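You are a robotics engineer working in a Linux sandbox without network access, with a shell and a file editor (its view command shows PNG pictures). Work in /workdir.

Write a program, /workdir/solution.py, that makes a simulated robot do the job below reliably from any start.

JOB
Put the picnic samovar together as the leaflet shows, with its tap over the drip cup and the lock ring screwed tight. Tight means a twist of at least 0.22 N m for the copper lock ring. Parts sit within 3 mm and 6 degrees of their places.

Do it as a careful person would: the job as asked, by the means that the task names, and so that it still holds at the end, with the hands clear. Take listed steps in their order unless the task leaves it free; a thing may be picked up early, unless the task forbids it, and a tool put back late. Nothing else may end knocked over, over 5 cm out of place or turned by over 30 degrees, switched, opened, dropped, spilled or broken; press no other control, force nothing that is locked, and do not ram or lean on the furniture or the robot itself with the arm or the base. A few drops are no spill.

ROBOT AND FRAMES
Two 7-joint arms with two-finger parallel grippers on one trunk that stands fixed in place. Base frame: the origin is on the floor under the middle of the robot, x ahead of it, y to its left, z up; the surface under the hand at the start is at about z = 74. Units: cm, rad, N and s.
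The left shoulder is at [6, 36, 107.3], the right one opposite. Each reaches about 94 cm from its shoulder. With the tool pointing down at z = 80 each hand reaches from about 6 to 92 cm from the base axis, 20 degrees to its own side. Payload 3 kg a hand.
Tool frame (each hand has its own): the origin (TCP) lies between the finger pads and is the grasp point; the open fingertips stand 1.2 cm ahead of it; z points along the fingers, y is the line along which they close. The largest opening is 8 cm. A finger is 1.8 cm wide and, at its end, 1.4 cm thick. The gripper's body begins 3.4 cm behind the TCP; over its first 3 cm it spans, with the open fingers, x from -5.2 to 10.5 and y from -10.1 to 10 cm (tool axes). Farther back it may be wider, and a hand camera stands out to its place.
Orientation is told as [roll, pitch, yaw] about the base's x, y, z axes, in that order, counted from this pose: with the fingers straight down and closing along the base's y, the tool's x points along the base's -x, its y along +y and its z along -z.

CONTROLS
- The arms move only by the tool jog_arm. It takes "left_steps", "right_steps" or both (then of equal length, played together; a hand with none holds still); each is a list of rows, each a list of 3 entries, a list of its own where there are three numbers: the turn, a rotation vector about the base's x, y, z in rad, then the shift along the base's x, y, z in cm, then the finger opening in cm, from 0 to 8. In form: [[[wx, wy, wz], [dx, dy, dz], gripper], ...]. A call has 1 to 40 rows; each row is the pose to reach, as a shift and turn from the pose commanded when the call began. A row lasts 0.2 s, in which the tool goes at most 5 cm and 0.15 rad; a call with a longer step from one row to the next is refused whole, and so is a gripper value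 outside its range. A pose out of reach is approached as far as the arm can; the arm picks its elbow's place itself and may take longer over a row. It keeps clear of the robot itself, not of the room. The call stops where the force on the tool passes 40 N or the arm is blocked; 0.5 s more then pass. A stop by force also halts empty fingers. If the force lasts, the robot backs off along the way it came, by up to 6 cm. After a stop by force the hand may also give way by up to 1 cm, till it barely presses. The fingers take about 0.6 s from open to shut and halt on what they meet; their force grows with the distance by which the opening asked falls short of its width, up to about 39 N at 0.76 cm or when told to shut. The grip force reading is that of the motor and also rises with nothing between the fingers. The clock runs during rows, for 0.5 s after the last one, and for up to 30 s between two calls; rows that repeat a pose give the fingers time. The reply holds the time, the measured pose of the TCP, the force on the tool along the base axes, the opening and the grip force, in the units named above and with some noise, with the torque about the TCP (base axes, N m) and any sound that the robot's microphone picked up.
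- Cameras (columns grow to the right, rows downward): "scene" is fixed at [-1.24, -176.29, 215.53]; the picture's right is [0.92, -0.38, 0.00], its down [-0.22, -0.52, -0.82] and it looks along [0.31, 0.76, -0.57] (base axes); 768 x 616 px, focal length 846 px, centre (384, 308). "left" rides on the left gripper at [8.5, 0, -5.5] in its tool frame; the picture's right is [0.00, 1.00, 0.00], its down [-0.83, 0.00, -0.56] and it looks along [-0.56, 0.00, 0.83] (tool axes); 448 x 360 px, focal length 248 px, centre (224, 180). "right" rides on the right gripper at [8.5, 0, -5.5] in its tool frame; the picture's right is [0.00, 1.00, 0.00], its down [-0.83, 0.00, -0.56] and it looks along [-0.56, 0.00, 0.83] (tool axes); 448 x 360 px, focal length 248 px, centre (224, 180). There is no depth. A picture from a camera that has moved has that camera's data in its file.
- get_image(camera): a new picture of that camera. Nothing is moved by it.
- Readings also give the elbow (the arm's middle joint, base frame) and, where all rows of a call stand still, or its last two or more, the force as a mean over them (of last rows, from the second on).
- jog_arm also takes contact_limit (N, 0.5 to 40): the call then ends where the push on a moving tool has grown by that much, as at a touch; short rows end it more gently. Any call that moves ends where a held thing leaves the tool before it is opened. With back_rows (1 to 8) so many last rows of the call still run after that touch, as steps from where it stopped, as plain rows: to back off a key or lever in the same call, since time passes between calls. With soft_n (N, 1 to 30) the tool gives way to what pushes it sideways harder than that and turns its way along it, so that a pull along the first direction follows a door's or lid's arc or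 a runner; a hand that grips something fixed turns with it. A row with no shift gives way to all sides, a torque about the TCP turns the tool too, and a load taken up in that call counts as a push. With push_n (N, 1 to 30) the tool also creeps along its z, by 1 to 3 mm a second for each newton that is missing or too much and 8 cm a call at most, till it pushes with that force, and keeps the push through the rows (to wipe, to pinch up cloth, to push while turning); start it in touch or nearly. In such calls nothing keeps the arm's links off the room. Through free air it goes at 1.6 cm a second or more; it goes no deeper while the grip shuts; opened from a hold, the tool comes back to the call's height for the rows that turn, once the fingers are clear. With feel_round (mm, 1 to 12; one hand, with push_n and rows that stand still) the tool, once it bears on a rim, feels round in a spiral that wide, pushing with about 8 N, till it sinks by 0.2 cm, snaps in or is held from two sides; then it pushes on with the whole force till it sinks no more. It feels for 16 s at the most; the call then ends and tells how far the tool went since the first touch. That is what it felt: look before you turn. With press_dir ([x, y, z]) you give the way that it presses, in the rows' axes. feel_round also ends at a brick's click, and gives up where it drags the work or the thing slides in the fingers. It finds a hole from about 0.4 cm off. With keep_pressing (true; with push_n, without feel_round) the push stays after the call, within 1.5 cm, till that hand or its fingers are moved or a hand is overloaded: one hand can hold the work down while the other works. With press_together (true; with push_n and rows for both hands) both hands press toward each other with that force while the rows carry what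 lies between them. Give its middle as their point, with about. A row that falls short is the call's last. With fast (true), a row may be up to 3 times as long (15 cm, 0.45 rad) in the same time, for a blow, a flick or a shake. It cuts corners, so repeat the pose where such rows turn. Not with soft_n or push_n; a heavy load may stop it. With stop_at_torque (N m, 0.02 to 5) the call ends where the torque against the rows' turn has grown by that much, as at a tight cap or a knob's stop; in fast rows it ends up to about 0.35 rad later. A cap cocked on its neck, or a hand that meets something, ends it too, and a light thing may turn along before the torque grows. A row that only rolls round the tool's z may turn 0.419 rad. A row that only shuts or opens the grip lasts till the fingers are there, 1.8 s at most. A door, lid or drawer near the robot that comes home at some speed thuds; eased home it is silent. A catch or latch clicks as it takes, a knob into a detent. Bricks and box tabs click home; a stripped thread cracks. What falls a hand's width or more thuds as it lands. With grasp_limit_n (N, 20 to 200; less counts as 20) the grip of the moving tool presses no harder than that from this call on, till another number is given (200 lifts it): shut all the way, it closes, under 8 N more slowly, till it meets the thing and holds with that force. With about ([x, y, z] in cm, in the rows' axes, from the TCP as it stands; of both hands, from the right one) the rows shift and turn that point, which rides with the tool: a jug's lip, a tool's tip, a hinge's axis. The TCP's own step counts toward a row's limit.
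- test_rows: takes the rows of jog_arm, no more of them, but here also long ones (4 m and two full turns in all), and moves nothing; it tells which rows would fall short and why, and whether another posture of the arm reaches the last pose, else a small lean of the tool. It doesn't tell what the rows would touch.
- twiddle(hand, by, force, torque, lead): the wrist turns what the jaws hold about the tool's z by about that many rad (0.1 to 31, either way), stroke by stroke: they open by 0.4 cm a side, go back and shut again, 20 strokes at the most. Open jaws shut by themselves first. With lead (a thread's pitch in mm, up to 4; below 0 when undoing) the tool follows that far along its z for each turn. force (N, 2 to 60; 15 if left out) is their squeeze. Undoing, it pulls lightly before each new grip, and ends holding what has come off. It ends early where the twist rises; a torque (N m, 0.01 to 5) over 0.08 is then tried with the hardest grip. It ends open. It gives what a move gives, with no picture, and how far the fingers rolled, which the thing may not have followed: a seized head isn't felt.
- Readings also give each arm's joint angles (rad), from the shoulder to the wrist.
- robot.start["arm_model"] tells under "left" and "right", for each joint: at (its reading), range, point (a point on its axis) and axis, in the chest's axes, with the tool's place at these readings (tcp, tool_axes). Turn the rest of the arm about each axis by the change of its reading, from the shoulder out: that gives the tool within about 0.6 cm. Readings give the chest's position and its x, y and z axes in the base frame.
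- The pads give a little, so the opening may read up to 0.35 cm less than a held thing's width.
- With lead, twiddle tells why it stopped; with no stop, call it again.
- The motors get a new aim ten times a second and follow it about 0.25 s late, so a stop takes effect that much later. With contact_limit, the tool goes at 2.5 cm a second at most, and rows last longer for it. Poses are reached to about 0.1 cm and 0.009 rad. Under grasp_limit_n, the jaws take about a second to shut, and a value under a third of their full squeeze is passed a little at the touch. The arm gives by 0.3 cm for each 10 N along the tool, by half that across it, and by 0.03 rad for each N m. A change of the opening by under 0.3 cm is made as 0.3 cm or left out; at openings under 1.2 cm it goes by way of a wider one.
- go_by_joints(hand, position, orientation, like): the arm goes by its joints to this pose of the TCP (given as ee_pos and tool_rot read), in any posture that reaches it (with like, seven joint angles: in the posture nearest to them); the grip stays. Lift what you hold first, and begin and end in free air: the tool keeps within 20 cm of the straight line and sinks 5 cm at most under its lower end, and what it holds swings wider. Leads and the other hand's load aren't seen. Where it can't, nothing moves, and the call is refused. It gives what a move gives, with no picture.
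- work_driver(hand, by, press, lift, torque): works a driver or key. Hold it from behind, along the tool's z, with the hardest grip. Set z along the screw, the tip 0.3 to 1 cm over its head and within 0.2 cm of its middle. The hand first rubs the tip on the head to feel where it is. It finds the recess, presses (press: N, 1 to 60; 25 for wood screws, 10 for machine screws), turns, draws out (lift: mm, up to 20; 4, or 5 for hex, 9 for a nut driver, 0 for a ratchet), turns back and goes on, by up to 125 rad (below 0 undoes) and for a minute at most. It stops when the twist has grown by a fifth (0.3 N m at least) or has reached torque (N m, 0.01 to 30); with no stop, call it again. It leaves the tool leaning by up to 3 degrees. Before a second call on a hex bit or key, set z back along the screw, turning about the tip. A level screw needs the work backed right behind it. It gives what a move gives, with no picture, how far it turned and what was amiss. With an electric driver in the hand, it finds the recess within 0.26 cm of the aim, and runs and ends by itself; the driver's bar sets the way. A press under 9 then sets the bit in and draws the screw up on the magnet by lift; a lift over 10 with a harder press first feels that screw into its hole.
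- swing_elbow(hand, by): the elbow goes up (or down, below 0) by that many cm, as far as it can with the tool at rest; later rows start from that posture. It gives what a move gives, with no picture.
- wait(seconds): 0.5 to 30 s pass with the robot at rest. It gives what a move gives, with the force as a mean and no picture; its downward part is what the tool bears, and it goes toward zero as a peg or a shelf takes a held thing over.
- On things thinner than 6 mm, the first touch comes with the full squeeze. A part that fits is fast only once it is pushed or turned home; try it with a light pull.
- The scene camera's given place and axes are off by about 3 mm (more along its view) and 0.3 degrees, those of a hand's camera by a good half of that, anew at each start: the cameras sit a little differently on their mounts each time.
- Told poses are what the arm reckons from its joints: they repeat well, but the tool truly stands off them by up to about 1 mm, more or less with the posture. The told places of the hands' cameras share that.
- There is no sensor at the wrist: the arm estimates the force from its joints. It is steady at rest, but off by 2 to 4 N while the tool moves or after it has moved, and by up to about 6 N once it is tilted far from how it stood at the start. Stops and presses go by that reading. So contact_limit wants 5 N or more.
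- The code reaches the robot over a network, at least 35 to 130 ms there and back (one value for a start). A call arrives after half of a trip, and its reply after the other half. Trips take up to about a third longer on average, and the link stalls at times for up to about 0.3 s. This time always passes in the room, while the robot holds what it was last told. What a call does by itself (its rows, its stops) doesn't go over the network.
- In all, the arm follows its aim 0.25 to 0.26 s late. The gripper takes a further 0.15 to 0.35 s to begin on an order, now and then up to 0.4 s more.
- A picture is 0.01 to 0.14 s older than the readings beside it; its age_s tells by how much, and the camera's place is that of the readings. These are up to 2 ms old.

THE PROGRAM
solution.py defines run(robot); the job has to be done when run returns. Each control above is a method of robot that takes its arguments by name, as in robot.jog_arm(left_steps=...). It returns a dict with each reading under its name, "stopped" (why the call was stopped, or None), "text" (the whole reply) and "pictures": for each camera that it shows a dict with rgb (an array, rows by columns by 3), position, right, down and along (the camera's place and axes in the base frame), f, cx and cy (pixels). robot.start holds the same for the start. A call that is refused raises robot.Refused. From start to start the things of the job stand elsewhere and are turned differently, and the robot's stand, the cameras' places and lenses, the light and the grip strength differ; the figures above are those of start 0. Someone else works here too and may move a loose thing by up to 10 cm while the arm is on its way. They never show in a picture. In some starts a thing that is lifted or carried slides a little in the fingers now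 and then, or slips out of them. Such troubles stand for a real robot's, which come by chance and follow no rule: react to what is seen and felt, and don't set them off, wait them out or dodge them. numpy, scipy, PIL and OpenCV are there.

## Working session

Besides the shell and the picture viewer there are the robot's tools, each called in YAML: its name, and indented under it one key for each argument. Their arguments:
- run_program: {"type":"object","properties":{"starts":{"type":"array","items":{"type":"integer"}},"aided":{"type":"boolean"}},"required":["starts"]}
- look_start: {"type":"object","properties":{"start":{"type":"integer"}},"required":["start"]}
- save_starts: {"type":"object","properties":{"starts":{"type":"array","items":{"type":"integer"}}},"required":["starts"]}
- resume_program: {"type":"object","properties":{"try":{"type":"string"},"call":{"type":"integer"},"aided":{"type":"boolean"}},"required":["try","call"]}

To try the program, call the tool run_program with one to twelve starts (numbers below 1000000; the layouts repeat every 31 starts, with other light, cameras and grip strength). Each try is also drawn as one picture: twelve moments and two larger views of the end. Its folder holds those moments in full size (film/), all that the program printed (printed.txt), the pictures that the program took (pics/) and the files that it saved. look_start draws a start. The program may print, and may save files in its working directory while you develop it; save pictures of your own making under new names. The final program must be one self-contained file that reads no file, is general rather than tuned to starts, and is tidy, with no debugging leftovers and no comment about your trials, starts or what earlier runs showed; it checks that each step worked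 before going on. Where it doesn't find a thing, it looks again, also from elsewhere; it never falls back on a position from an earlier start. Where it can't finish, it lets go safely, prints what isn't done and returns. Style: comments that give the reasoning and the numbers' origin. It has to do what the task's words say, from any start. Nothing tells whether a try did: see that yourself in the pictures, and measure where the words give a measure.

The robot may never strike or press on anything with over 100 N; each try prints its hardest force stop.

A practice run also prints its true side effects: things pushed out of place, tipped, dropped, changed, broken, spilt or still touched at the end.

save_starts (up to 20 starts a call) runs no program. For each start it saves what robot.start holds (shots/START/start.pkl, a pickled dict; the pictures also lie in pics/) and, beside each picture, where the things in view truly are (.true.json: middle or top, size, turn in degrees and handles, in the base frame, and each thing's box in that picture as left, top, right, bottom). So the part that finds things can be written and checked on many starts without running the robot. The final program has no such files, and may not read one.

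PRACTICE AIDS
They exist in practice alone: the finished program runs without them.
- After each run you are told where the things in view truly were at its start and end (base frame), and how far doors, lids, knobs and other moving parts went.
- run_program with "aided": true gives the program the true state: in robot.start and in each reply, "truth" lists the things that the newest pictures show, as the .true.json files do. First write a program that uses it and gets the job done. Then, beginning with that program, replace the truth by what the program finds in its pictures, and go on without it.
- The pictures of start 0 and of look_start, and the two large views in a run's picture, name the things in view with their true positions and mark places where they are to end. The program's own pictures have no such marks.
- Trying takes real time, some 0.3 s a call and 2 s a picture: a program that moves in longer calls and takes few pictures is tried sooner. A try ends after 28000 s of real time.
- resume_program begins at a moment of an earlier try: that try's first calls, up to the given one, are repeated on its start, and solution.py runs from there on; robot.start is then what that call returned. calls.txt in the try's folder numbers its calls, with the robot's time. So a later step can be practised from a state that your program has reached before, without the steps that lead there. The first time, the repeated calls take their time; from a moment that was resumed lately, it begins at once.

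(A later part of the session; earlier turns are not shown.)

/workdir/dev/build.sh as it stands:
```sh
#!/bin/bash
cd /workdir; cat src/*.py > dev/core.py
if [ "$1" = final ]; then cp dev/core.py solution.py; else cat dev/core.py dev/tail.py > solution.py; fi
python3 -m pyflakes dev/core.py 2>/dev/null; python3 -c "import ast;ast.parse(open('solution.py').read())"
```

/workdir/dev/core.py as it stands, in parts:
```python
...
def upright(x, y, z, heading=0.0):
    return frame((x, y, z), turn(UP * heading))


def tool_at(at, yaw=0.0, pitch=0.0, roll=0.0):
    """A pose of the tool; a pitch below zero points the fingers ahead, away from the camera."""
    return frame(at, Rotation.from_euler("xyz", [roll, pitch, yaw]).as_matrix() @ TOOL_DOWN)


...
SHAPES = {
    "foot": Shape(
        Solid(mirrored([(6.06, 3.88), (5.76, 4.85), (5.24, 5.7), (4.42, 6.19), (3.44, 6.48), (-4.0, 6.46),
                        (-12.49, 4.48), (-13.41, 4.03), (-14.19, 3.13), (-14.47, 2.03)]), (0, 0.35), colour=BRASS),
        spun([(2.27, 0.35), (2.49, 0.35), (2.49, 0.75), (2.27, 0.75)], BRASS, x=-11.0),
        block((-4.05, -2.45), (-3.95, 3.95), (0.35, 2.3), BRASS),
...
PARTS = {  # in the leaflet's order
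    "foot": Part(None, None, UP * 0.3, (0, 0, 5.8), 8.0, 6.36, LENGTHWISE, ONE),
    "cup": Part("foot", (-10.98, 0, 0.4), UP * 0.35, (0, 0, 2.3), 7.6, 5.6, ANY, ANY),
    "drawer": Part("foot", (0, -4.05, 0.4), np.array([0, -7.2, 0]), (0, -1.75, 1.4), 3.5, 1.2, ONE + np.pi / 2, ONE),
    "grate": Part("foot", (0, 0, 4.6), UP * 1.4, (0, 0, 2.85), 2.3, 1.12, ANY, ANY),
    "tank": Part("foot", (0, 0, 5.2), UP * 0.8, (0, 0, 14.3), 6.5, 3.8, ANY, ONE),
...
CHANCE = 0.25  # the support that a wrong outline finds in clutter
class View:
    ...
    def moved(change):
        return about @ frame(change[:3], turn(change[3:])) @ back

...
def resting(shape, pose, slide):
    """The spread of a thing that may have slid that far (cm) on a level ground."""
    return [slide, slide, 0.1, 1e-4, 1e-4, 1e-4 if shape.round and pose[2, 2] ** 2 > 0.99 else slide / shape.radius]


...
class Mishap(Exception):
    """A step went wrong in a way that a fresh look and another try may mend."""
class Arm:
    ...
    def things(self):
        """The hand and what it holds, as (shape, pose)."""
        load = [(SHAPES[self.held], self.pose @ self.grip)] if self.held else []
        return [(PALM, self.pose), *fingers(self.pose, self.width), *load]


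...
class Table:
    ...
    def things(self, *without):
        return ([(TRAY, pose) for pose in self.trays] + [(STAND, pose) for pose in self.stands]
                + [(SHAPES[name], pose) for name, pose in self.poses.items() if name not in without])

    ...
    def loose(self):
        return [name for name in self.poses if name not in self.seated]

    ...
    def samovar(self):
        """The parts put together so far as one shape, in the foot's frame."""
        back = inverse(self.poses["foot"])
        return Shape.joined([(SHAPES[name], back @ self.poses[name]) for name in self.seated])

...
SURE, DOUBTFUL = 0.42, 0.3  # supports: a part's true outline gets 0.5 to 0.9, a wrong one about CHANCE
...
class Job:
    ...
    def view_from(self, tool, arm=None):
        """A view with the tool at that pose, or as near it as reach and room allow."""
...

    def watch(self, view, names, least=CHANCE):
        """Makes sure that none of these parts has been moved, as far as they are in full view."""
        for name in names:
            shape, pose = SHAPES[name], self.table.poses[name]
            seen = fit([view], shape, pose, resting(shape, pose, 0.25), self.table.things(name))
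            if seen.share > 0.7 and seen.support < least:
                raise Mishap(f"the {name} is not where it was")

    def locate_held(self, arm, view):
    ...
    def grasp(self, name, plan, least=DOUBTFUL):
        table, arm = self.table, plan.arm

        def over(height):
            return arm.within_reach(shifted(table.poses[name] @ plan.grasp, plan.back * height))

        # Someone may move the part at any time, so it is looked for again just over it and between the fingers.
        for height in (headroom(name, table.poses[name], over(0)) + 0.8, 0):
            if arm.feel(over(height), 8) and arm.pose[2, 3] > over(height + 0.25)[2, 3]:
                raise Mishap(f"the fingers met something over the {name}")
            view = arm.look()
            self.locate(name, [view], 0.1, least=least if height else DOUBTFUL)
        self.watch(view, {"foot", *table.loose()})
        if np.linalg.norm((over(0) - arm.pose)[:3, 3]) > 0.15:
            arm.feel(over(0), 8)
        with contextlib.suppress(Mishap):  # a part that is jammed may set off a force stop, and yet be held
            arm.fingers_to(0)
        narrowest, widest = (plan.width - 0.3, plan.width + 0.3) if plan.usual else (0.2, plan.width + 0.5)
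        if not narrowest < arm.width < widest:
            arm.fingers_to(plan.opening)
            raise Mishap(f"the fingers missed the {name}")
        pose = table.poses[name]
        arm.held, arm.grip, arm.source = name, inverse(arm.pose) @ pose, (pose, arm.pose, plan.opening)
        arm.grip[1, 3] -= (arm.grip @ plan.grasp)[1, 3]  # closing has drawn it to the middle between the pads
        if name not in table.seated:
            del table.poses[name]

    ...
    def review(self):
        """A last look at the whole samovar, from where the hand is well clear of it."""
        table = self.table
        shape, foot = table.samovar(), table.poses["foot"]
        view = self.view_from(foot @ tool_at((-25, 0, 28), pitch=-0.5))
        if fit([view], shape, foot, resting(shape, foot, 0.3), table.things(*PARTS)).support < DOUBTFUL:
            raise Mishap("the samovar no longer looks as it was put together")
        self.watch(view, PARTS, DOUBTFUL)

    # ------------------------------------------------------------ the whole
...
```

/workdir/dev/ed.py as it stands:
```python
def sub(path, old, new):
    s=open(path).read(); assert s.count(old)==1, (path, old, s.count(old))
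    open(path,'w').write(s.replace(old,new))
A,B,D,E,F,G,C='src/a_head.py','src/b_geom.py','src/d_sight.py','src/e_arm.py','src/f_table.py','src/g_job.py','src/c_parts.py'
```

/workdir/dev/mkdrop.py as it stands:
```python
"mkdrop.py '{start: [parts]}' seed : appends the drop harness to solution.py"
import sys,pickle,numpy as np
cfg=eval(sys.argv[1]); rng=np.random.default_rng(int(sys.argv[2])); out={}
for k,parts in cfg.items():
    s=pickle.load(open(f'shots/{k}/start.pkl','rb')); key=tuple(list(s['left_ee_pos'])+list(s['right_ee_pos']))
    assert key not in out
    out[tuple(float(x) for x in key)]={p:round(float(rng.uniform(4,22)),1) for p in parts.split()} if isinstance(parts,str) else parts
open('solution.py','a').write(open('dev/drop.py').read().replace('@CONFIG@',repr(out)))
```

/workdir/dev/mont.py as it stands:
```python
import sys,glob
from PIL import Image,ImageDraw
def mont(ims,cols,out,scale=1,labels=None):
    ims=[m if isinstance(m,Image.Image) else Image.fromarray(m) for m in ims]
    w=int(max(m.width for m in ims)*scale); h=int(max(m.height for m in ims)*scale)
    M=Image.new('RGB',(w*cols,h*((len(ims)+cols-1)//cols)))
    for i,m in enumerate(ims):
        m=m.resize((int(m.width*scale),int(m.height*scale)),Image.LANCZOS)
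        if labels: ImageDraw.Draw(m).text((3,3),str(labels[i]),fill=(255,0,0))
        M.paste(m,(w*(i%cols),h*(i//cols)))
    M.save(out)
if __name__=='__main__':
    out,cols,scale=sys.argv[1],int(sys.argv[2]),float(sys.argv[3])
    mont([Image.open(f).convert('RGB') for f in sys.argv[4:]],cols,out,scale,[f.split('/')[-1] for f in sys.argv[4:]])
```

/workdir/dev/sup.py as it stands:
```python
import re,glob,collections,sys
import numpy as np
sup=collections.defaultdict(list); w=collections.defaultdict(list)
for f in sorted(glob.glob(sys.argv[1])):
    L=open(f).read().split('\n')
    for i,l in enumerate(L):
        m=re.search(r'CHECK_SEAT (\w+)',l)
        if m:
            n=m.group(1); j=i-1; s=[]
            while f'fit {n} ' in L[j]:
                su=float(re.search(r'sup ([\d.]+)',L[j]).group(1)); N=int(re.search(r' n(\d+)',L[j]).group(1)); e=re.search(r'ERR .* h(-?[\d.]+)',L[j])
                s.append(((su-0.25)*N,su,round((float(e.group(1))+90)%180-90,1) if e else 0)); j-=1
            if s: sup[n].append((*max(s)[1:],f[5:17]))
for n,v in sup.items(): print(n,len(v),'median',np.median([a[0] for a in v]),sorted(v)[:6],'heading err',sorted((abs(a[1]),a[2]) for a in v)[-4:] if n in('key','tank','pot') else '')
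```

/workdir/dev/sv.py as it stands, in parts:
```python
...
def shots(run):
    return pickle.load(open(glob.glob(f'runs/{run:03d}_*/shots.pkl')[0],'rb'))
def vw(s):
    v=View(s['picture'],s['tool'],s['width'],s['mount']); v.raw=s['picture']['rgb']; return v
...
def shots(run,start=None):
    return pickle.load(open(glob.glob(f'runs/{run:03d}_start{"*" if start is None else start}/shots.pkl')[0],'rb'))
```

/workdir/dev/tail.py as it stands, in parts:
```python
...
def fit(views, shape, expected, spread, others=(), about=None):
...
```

```bash
cd /workdir; for d in runs/050_* runs/052_* runs/059_*; do echo -n "$(basename $d | cut -c10-): "; grep -A12 "REVIEW" $d/log.txt | grep "fit stack\|watch" | sed 's/.*fit stack.*sup \([0-9.]*\) sh.*/\1/; s/.*watch//' | tr '\n' ' '; echo; done | cut -c1-175; cat dev/sv.py | head -40
```

```text
74: 0.51  foot:0.57/0.7 cup:0.64/1.0 drawer:0.48/0.4 tank:0.55/0.6 key:0.53/0.8 lid:0.71/0.6 ring:0.50/0.6 crown:0.57/0.8 pot:0.47/0.8 cover:0.68/0.8 
75: 0.50  foot:0.50/0.7 cup:0.54/1.0 drawer:0.62/0.3 tank:0.51/0.6 key:0.65/0.8 lid:0.63/0.6 ring:0.46/0.6 crown:0.49/0.8 pot:0.43/0.8 cover:0.58/0.8 
76: 0.48  foot:0.56/0.7 cup:0.61/1.0 drawer:0.42/0.4 tank:0.55/0.6 key:0.69/0.8 lid:0.62/0.6 ring:0.55/0.6 crown:0.58/0.7 pot:0.45/0.8 cover:0.52/0.8 
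77: 0.46  foot:0.56/0.7 cup:0.57/1.0 drawer:0.44/0.3 tank:0.54/0.6 key:0.59/0.8 lid:0.64/0.6 ring:0.40/0.6 crown:0.50/0.8 pot:0.39/0.8 cover:0.35/0.8 
78: 0.47  foot:0.50/0.7 cup:0.57/1.0 drawer:0.40/0.4 tank:0.52/0.6 key:0.62/0.8 lid:0.58/0.6 ring:0.41/0.5 crown:0.55/0.8 pot:0.41/0.8 cover:0.49/0.8 
79: 0.48  foot:0.54/0.7 cup:0.63/1.0 drawer:0.50/0.4 tank:0.53/0.6 key:0.62/0.8 lid:0.57/0.6 ring:0.44/0.5 crown:0.55/0.8 pot:0.42/0.8 cover:0.57/0.8 
80: 0.44  foot:0.53/0.7 cup:0.61/1.0 drawer:0.41/0.4 tank:0.51/0.6 key:0.59/0.8 lid:0.64/0.6 ring:0.44/0.6 crown:0.50/0.8 pot:0.38/0.8 cover:0.47/0.8 
81: 0.48  foot:0.55/0.7 cup:0.61/1.0 tank:0.51/0.6 key:0.59/0.8 lid:0.66/0.6 ring:0.48/0.6 crown:0.55/0.8 pot:0.41/0.8 cover:0.63/0.8 
93: 0.47  foot:0.57/0.7 cup:0.59/1.0 drawer:0.47/0.4 tank:0.54/0.6 key:0.69/0.8 lid:0.63/0.6 ring:0.57/0.6 crown:0.52/0.8 pot:0.38/0.8 cover:0.48/0.9 
94: 0.53  foot:0.53/0.7 cup:0.69/1.0 drawer:0.49/0.4 tank:0.59/0.6 key:0.71/0.8 lid:0.66/0.6 ring:0.56/0.6 crown:0.55/0.8 pot:0.46/0.8 cover:0.62/0.8 
95: 0.47  foot:0.53/0.7 cup:0.57/1.0 drawer:0.43/0.3 tank:0.49/0.6 key:0.52/0.8 lid:0.63/0.6 ring:0.58/0.6 crown:0.51/0.8 pot:0.43/0.8 cover:0.41/0.8 
96: 0.54  foot:0.56/0.7 cup:0.58/1.0 drawer:0.56/0.3 tank:0.57/0.6 key:0.55/0.8 lid:0.70/0.6 ring:0.50/0.6 crown:0.58/0.8 pot:0.46/0.8 cover:0.75/0.8 
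100: 0.51  foot:0.59/0.7 cup:0.61/1.0 drawer:0.49/0.3 tank:0.52/0.6 key:0.57/0.8 lid:0.65/0.6 ring:0.45/0.6 crown:0.54/0.8 pot:0.40/0.8 cover:0.50/0.8 
101: 0.50  foot:0.62/0.7 cup:0.62/1.0 drawer:0.58/0.3 tank:0.51/0.6 key:0.67/0.8 lid:0.61/0.6 ring:0.51/0.6 crown:0.51/0.8 pot:0.40/0.8 cover:0.47/0.8 
102: 0.50  foot:0.57/0.7 cup:0.60/1.0 drawer:0.57/0.4 tank:0.51/0.6 key:0.47/0.8 lid:0.60/0.6 ring:0.58/0.6 crown:0.54/0.8 pot:0.41/0.8 cover:0.51/0.8 
103: 0.44  foot:0.55/0.7 cup:0.60/1.0 drawer:0.56/0.2 tank:0.47/0.6 key:0.61/0.8 lid:0.58/0.6 ring:0.38/0.6 crown:0.54/0.8 pot:0.41/0.8 cover:0.48/0.8 
104: 0.52  foot:0.59/0.7 cup:0.69/1.0 drawer:0.42/0.4 tank:0.54/0.6 key:0.69/0.8 lid:0.67/0.6 ring:0.39/0.6 crown:0.51/0.8 pot:0.41/0.8 cover:0.49/0.8 
105: 0.49  foot:0.54/0.7 cup:0.56/1.0 tank:0.57/0.6 key:0.59/0.8 lid:0.63/0.6 ring:0.48/0.6 crown:0.46/0.8 pot:0.45/0.8 cover:0.70/0.8 
106: 0.54  foot:0.57/0.7 cup:0.66/1.0 drawer:0.48/0.4 tank:0.52/0.6 key:0.77/0.8 lid:0.68/0.6 ring:0.49/0.6 crown:0.62/0.7 pot:0.47/0.9 cover:0.68/0.7 
107: 0.55  foot:0.59/0.7 cup:0.67/1.0 drawer:0.57/0.4 tank:0.56/0.6 key:0.65/0.8 lid:0.73/0.6 ring:0.53/0.5 crown:0.58/0.8 pot:0.48/0.8 cover:0.75/0.8 
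108: 0.48  foot:0.56/0.7 cup:0.63/1.0 drawer:0.48/0.4 tank:0.52/0.6 key:0.51/0.8 lid:0.64/0.6 ring:0.60/0.6 crown:0.53/0.8 pot:0.44/0.8 cover:0.43/0.8 
97: 0.54  foot:0.54/0.7 cup:0.62/1.0 drawer:0.43/0.3 tank:0.53/0.6 key:0.67/0.8 lid:0.66/0.6 ring:0.58/0.6 crown:0.64/0.7 pot:0.45/0.8 cover:0.58/0.8 
98: 0.48  foot:0.58/0.7 cup:0.68/1.0 drawer:0.51/0.4 tank:0.55/0.6 key:0.67/0.8 lid:0.62/0.6 ring:0.42/0.6 crown:0.53/0.8 pot:0.45/0.8 cover:0.59/0.8 
99: 0.37  foot:0.53/0.7 cup:0.57/1.0 drawer:0.29/0.4 tank:0.48/0.6 key:0.45/0.8 lid:0.71/0.5 ring:0.46/0.6 crown:0.41/0.8 pot:0.33/0.8 cover:0.59/0.8 
109: 0.54  foot:0.61/0.7 cup:0.65/1.0 tank:0.54/0.6 key:0.56/0.8 lid:0.65/0.6 ring:0.44/0.5 crown:0.55/0.8 pot:0.47/0.8 cover:0.69/0.8 
110: 0.56  foot:0.58/0.7 cup:0.64/1.0 drawer:0.58/0.3 tank:0.55/0.6 key:0.71/0.8 lid:0.67/0.6 ring:0.46/0.6 crown:0.54/0.8 pot:0.47/0.8 cover:0.69/0.8 
111: 0.47  foot:0.60/0.7 cup:0.59/1.0 tank:0.53/0.6 key:0.53/0.8 lid:0.67/0.6 ring:0.42/0.6 crown:0.51/0.8 pot:0.41/0.8 cover:0.59/0.8 
112: 0.52  foot:0.52/0.7 cup:0.68/1.0 drawer:0.42/0.3 tank:0.55/0.6 key:0.58/0.8 lid:0.72/0.6 ring:0.48/0.6 crown:0.60/0.7 pot:0.48/0.8 cover:0.63/0.8 
124: 0.52  foot:0.58/0.7 cup:0.66/1.0 drawer:0.55/0.3 tank:0.57/0.6 key:0.70/0.8 lid:0.67/0.6 ring:0.54/0.6 crown:0.57/0.8 pot:0.45/0.8 cover:0.53/0.8 
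125: 0.48  foot:0.60/0.7 cup:0.64/1.0 drawer:0.51/0.4 tank:0.59/0.6 key:0.64/0.8 lid:0.66/0.6 ring:0.35/0.5 crown:0.57/0.8 pot:0.43/0.8 cover:0.59/0.8 
126: 0.54  foot:0.60/0.7 cup:0.64/1.0 drawer:0.53/0.4 tank:0.57/0.6 key:0.67/0.8 lid:0.64/0.6 ring:0.52/0.5 crown:0.60/0.8 pot:0.48/0.8 cover:0.64/0.8 
127: 0.49  foot:0.48/0.7 cup:0.59/1.0 drawer:0.58/0.4 tank:0.55/0.6 key:0.61/0.8 lid:0.61/0.6 ring:0.36/0.6 crown:0.55/0.7 pot:0.44/0.8 cover:0.55/0.8 
128: 0.44  foot:0.55/0.7 cup:0.53/1.0 drawer:0.47/0.3 tank:0.48/0.6 key:0.59/0.8 lid:0.53/0.6 ring:0.53/0.6 crown:0.50/0.8 pot:0.38/0.8 cover:0.45/0.8 
129: 0.50  foot:0.58/0.7 cup:0.64/1.0 tank:0.54/0.6 key:0.64/0.8 lid:0.67/0.6 ring:0.48/0.5 crown:0.54/0.8 pot:0.45/0.8 cover:0.59/0.8 
130: 0.35  foot:0.50/0.7 cup:0.55/1.0 drawer:0.29/0.4 tank:0.45/0.6 key:0.45/0.8 lid:0.58/0.6 ring:0.36/0.6 crown:0.31/0.8 pot:0.29/0.8 
131: 0.41  foot:0.50/0.7 cup:0.53/1.0 drawer:0.42/0.3 tank:0.45/0.6 key:0.47/0.8 lid:0.74/0.5 ring:0.32/0.6 crown:0.31/0.8 pot:0.40/0.8 cover:0.49/0.8 
from data import *
import glob
def shots(run):
    return pickle.load(open(glob.glob(f'runs/{run:03d}_*/shots.pkl')[0],'rb'))
def vw(s):
    v=View(s['picture'],s['tool'],s['width'],s['mount']); v.raw=s['picture']['rgb']; return v
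def show(run,idx,out='dev/a.png',size=(620,480),names=None,truth=False,crop=False):
    S=shots(run); ims=[]
    for i in idx:
        s=S[i]; v=vw(s); P=dict(s['poses'])
        if s['held']: P[s['held']]=s['tool']@s['grip']
        for n,p,_ in s['fits']:
            if n in SHAPES: P[n]=p
        if truth: P.update({n:t[0] for n,t in s['truth'].items()})
        th=[(SHAPES[n],p) for n,p in P.items() if names is None or n in names]
        im=overlay(v,th,size=size,crop=crop,others=[(SHAPES[n],p) for n,p in P.items() if names is not None and n not in names]) if th else cv2.resize(v.raw,None,fx=size[0]/448,fy=size[0]/448)[::-1,::-1].copy()
        cv2.putText(im,f'{i} c{s["call"]}',(4,16),0,0.5,(255,255,0),1); ims.append(im)
    return ims

def shots(run,start=None):
    return pickle.load(open(glob.glob(f'runs/{run:03d}_start{"*" if start is None else start}/shots.pkl')[0],'rb'))
```

```bash
cd /workdir && sed -n 1,60p dev/data.py | cut -c1-220; python - <<'E'
import sys; sys.path.append('dev')
from sv import *
ims=[]
for st in (130,110):
    S=shots(59,st); s=S[-1]; v=vw(s)
    ims.append(cv2.resize(v.raw,None,fx=1.7,fy=1.7,interpolation=cv2.INTER_CUBIC)[::-1,::-1])
    print(st, s['cam'], s['mount'], {n:(s['poses'][n][:3,3]-t[0][:3,3]).round(2).tolist() for n,t in s['truth'].items()})
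cv2.imwrite('dev/a.png',np.concatenate(ims,1)[...,::-1])
E
python dev/sup.py 'runs/059_*/log.txt'
```

```text
import sys; sys.path.append('dev')
import pickle,numpy as np,cv2,json,glob,time
from core import *
from mont import mont
np.set_printoptions(suppress=True,precision=2,linewidth=200)
STARTS=list(range(20))+list(range(31,51))
NAMES={'samovar foot':'foot','ash drawer':'drawer','samovar tank':'tank','iron grate':'grate','samovar ring lid':'lid','tap key':'key','brass drip cup':'cup','samovar crown':'crown','blue china cover':'cover','blue china
OFF={'foot':(4.18,0),'drawer':(0,-1.87),'tank':(2.87,0),'pot':(0,-0.2)}
def true_pose(o):
    n=NAMES[o['name']]; T=upright(o['centre'][0],o['centre'][1],o['foot_top_z'][0],np.radians(o['yaw']+90)); return T@frame((*OFF.get(n,(0,0)),0))
def load(k):
    s=pickle.load(open(f'shots/{k}/start.pkl','rb')); tr={}
    for f in glob.glob(f'shots/{k}/pics/*.true.json'):
        d=json.load(open(f))
        for o in (d if isinstance(d,list) else d.get('things',d.get('truth',[]))):
            if o['name'] in NAMES: tr[NAMES[o['name']]]=true_pose(o)
    return s,tr
def tool_of(s,h): return frame(s[h+'_ee_pos'],Rotation.from_euler('xyz',s[h+'_tool_rot']).as_matrix()@TOOL_DOWN)
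def view(s,h,mount=np.zeros(3)):
    v=View(s['pictures'][h],tool_of(s,h),s[h+'_width'],mount); v.raw=s['pictures'][h]['rgb']; return v
def overlay(v,things,k=3,pad=12,size=None,crop=True,others=()):
    uv=[];fl=[]
    for sh,pose in things:
        p,w,pr=sh.edges(carry(inverse(pose),v.eye)); X=carry(pose,p); ok=v.unhidden(X,[t for t in [*things,*others] if t[1] is not pose]); uv.append(v.project(X)[0][ok]); fl.append(pr[ok])
    uv=np.concatenate(uv); fl=np.concatenate(fl)
    lo,hi=np.array([0,0]),v.size
    if crop and len(uv): lo=np.maximum(uv.min(0)-pad,0).astype(int); hi=np.minimum(uv.max(0)+pad,v.size).astype(int)
    if size: k=min(size[0]/(hi-lo)[0],size[1]/(hi-lo)[1])
    im=cv2.resize(v.raw[lo[1]:hi[1],lo[0]:hi[0]],None,fx=k,fy=k,interpolation=cv2.INTER_CUBIC); im=(255*(im/255.)**0.75).astype(np.uint8)
    for q,f in zip((uv-lo+0.5)*k-0.5,fl): cv2.circle(im,(int(round(q[0])),int(round(q[1]))),1 if k>2.5 else 0,(255,0,0) if f else (0,255,0),-1)
    return im[::-1,::-1].copy()
130 right [-0.13  0.24  0.2 ] {'foot': [-0.08, 0.16, -0.0], 'drawer': [-0.12, 0.14, 0.0], 'tank': [-0.0, 0.01, -0.0], 'grate': [-0.31, 0.3, -0.0], 'lid': [0.05, 0.13, 0.0], 'key': [-0.05, 0.04, 0.0], 'cup': [-0.31, 0.3, 0.0], 'crown': [-0.07, 0.01, -0.0], 'cover': [0.01, -0.03, -0.0], 'pot': [0.04, -0.0, -0.0], 'ring': [-0.03, 0.06, -0.0]}
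110 left [-0.26  0.04 -0.1 ] {'foot': [0.23, 0.14, 0.0], 'drawer': [0.12, 0.11, 0.0], 'tank': [0.03, 0.01, 0.0], 'grate': [0.13, 0.05, 0.0], 'lid': [0.17, 0.05, 0.0], 'key': [-0.0, 0.09, 0.0], 'cup': [0.12, 0.15, 0.0], 'crown': [-0.02, 0.1, 0.0], 'cover': [-0.01, 0.05, 0.0], 'pot': [0.06, 0.02, 0.0], 'ring': [0.02, 0.06, 0.0]}
cup 12 median 0.925 [(0.88, 0.0, '059_start111'), (0.88, 0.0, '059_start131'), (0.89, 0.0, '059_start124'), (0.91, 0.0, '059_start127'), (0.92, 0.0, '059_start128'), (0.92, 0.0, '059_start129')] heading err 
drawer 12 median 0.73 [(0.58, 0.1, '059_start109'), (0.59, 0.5, '059_start124'), (0.69, -0.1, '059_start111'), (0.72, -0.3, '059_start127'), (0.72, 0.2, '059_start129'), (0.73, 0.1, '059_start130')] heading err 
grate 12 median 0.55 [(0.41, 0.0, '059_start131'), (0.47, 0.0, '059_start127'), (0.51, 0.0, '059_start128'), (0.52, 0.0, '059_start125'), (0.53, 0.0, '059_start111'), (0.54, 0.0, '059_start124')] heading err 
tank 42 median 0.61 [(0.49, -0.2, '059_start130'), (0.49, -0.2, '059_start130'), (0.5, -0.1, '059_start131'), (0.52, -1.0, '059_start111'), (0.53, -0.2, '059_start131'), (0.54, -0.1, '059_start131')] heading err [(0.8, '059_start125'), (0.8, '059_start128'), (0.9, '059_start124'), (1.0, '059_start111')]
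key 34 median 0.675 [(0.52, -1.3, '059_start131'), (0.53, -1.2, '059_start131'), (0.55, -1.2, '059_start130'), (0.56, -0.6, '059_start131'), (0.56, -0.2, '059_start111'), (0.56, -0.2, '059_start130')] heading err [(1.2, '059_start131'), (1.3, '059_start110'), (1.3, '059_start126'), (1.3, '059_start131')]
lid 12 median 0.845 [(0.78, 0.0, '059_start130'), (0.81, 0.0, '059_start109'), (0.82, 0.0, '059_start111'), (0.82, 0.0, '059_start112'), (0.84, 0.0, '059_start129'), (0.84, 0.0, '059_start131')] heading err 
ring 12 median 0.81 [(0.67, 0.0, '059_start131'), (0.74, 0.0, '059_start127'), (0.76, 0.0, '059_start112'), (0.8, 0.0, '059_start110'), (0.8, 0.0, '059_start125'), (0.8, 0.0, '059_start130')] heading err 
crown 13 median 0.77 [(0.71, 0.0, '059_start130'), (0.72, 0.0, '059_start111'), (0.72, 0.0, '059_start128'), (0.73, 0.0, '059_start110'), (0.73, 0.0, '059_start124'), (0.76, 0.0, '059_start129')] heading err 
pot 12 median 0.61 [(0.55, 0.0, '059_start111'), (0.57, -0.1, '059_start128'), (0.58, -0.6, '059_start112'), (0.6, -0.3, '059_start110'), (0.6, 0.4, '059_start130'), (0.61, -0.4, '059_start131')] heading err [(0.4, '059_start126'), (0.4, '059_start130'), (0.4, '059_start131'), (0.6, '059_start112')]
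cover 12 median 0.78 [(0.71, 0.0, '059_start111'), (0.74, 0.0, '059_start109'), (0.74, 0.0, '059_start131'), (0.77, 0.0, '059_start125'), (0.77, 0.0, '059_start126'), (0.77, 0.0, '059_start129')] heading err 
```

View /workdir/dev/a.png

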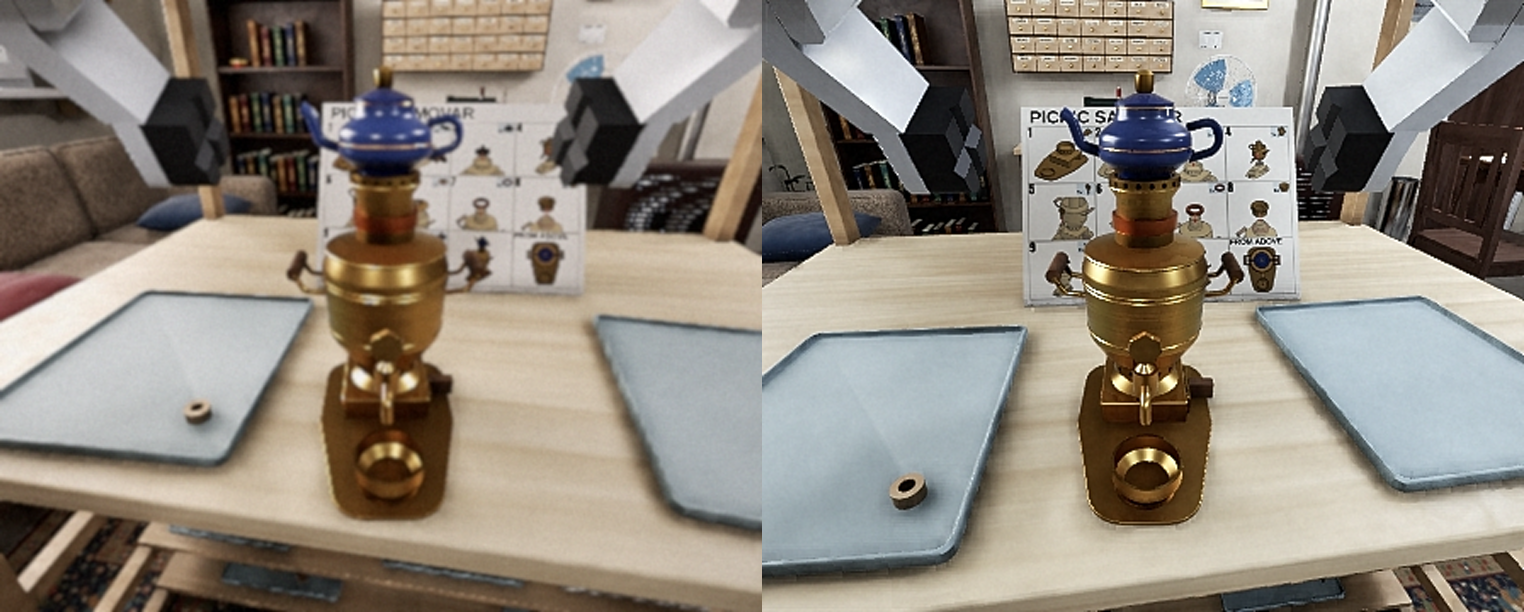

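```bash
cd /workdir && python - <<'E'
import sys; sys.path.append('/workdir/dev')
from ed import *
sub(G, '''        """A last look at the whole samovar, from where the hand is well clear of it."""
        table = self.table
        shape, foot = table.samovar(), table.poses["foot"]
        view = self.view_from(foot @ tool_at((-25, 0, 28), pitch=-0.5))
        if fit([view], shape, foot, resting(shape, foot, 0.3), table.things(*PARTS)).support < DOUBTFUL:
            raise Mishap("the samovar no longer looks as it was put together")
        self.watch(view, PARTS, DOUBTFUL)
''', '''        """A last look at the whole samovar with the hand well clear of it; in doubt, from both sides too."""
        doubted = PARTS
        for yaw in (0, 0.6, -0.6):
            side = self.table.poses["foot"] @ upright(0, 0, 0, yaw)
            doubted = self.astray(self.view_from(side @ tool_at((-25, 0, 28), pitch=-0.5)), doubted, DOUBTFUL)
            if not doubted:
                return
        raise Mishap(f"the {doubted[0]} is no longer to be seen in its seat")
''')
sub(G, '''    def watch(self, view, names, least=CHANCE):
        """Makes sure that none of these parts has been moved, as far as they are in full view."""
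        for name in names:
            shape, pose = SHAPES[name], self.table.poses[name]
            seen = fit([view], shape, pose, resting(shape, pose, 0.25), self.table.things(name))
            if seen.share > 0.7 and seen.support < least:
                raise Mishap(f"the {name} is not where it was")
''', '''    def astray(self, view, names, least=CHANCE):
        """Those of the parts that should be in full view, and are not to be seen there."""
        def missed(name):
            shape, pose = SHAPES[name], self.table.poses[name]
            seen = fit([view], shape, pose, resting(shape, pose, 0.25), self.table.things(name))
            return seen.share > 0.7 and seen.support < least

        return [name for name in names if missed(name)]
''')
sub(G, '''        self.watch(view, {"foot", *table.loose()})
''', '''        if moved := self.astray(view, {"foot", *table.loose()}):
            raise Mishap(f"the {moved[0]} is not where it was")
''')
E
grep -n "watch" src/*.py dev/tail.py dev/mock.py dev/drop.py dev/mkdrop.py dev/mkresume.py; cat dev/mkresume.py
```

```text
dev/tail.py:73:_watch = Job.watch
dev/tail.py:74:def _mywatch(self, view, *a):
dev/tail.py:76:    try: _watch(self, view, *a)
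dev/tail.py:77:    finally: _QUIET[0] -= 1; _log("    watch", *_WATCH[1:]); _WATCH[:] = []
dev/tail.py:78:Job.watch = _mywatch
"mkresume.py RUN START SHOT 'body' : solution.py = core + tail + a job that starts from that shot's table"
import sys; sys.path.insert(0,'dev')
from sv import *
run,start,i=map(int,sys.argv[1:4]); body=sys.argv[4]
s=shots(run,start)[i]; S=shots(run,start)
mounts={c:[x['mount'].tolist() for x in S if x['cam']==c][-1] for c in ('left','right')}
state=dict(poses={k:v.tolist() for k,v in s['poses'].items()},trays=[t.tolist() for t in s['trays']],stands=[t.tolist() for t in s['stands']],seated=s['seated'],mounts=mounts)
src=open('dev/core.py').read()+open('dev/tail.py').read()+f'''
_STATE={state!r}
_orig_run=Job.run
def _resumed(self):
    job=self; T=table=self.table; T.poses={{k:np.array(v) for k,v in _STATE['poses'].items()}}
    T.trays=[np.array(v) for v in _STATE['trays']]; T.stands=[np.array(v) for v in _STATE['stands']]; T.seated=list(_STATE['seated'])
    for arm in self.arms: arm.mounts=[np.array(_STATE['mounts'][arm.side])]*5
'''+''.join('    '+l+'\n' for l in body.split('\n'))+'_jrun=_resumed\n'
open('solution.py','w').write(src)
```

```bash
cd /workdir && sed -i 's/^_watch = Job.watch/_watch = Job.astray/; s/    try: _watch(self, view, \*a)/    try: return _watch(self, view, *a)/; s/^Job.watch = _mywatch/Job.astray = _mywatch/' dev/tail.py && sh dev/build.sh && tail -8 runs/059_start130/log.txt | cut -c1-150 && python dev/mkresume.py 59 130 75 "self.review()
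print('ok')
true_cover = T.poses['cover']; T.poses['cover'] = shifted(true_cover, UP * 2.5)
try: self.review()
except Mishap as e: print(e)"
```

```text
[315   583] MISHAP in review the pot is not where it was
[315   583] FREE_HANDS
[316   585]   jog_ l 2  [46.01, 39.95, 105.01] [0.002, 0.005, -0.002] F [0.2, -2.0, -0.3] w 7.98 0.1  
[317   586]   jog_ r 2  [50.56, -5.8, 104.05] [0.002, -0.503, 0.154] F [1.2, -1.2, -4.2] w 7.96 0.2  
[318   590]   jog_ r 10  [46.09, -39.91, 104.99] [-0.009, 0.002, 0.003] F [-0.4, -2.0, -1.1] w 7.96 0.1  
[319   592]   jog_ r 2  [45.99, -40.04, 105.0] [0.0, -0.002, -0.005] F [0.0, -0.7, -1.2] w 7.96 0.0  
[320   594]   go_b r 0 {'position': [45.99, -40.04, 105.0], 'orientation': [0, 0, 0], 'like': [0, -0.4, 0, 2.55, 0, 1.0, 0]} [45.96, -40.06, 105.02] [
[320   594] END 1205 s real
```

resume_program:
  try: "059_start130"
  call: 318
  aided: true

```text
start 130: the program ran to its end; ended at 616 s after 18 calls; force stops 0; side effects: none; picture: runs/060_start130/film.png
truly, at the start (base frame, cm): samovar foot middle [77.4, -12.2, 77.0], turned -74.0 degrees; ash drawer middle [69.5, -34.6, 75.6], turned -95.0 degrees; samovar tank middle [81.5, 28.2, 82.5], turned -88.0 degrees; iron grate middle [77.9, 15.5, 76.0], turned -88.0 degrees; samovar ring lid middle [87.1, -46.5, 75.9], turned -95.0 degrees; tap key middle [68.9, 15.2, 77.2], turned -88.0 degrees; brass drip cup middle [68.1, 22.1, 75.9], turned -88.0 degrees; samovar crown middle [77.0, -47.7, 76.1], turned -95.0 degrees; blue china cover middle [68.5, -46.6, 76.1], turned -95.0 degrees; blue china pot middle [82.6, -33.9, 77.5], turned -95.0 degrees; copper lock ring middle [67.5, 30.6, 75.2], turned -88.0 degrees; samovar tank tray middle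 [78.6, 24.1, 74.9], turned -88.0 degrees; china teapot tray middle [79.1, -39.9, 74.7], turned -95.0 degrees
truly, at the end (base frame, cm): samovar foot middle [71.3, -2.7, 77.0], turned -81.0 degrees; ash drawer middle [75.9, -4.2, 75.4], turned -81.0 degrees; samovar tank middle [72.5, -2.4, 87.1], turned -81.0 degrees; samovar ring lid middle [75.3, -2.0, 91.2], turned -54.0 degrees; tap key middle [67.0, -3.3, 84.4], turned -81.0 degrees; brass drip cup middle [64.8, -3.9, 75.7], turned -93.0 degrees; samovar crown middle [75.4, -1.9, 95.2], turned -14.0 degrees; blue china cover middle [75.5, -1.8, 102.6], turned -56.0 degrees; blue china pot middle [75.4, -1.7, 98.8], turned -81.0 degrees; copper lock ring middle [75.4, -2.0, 93.1], turned -114.0 degrees; samovar tank tray middle [78.6, 24.1, 74.9], turned -88.0 degrees
ok
the cover is no longer to be seen in its seat
calls 18 time 615.4 pictures 5
```

```bash
cd /workdir && sh dev/build.sh final && awk 'length>120' solution.py; grep -c "" solution.py; grep -n "truth\|pickle\|_LOG" solution.py; tail -12 solution.py; md5sum solution.py
```

```text
2147

def run(robot):
    job = Job(robot)
    try:
        job.run()
    except Exception as trouble:  # whatever it is, the hands have to let go safely
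        undone = ", ".join(words for words, _ in job.open_steps()) or "the last check"
        print(f"Not done: {undone} ({trouble})")
        with contextlib.suppress(Mishap, robot.Refused):
            job.free_hands()
            for arm in job.arms:
                job.park(arm)
1ff398f69b6e336e2d8260f7763cb461  solution.py
```

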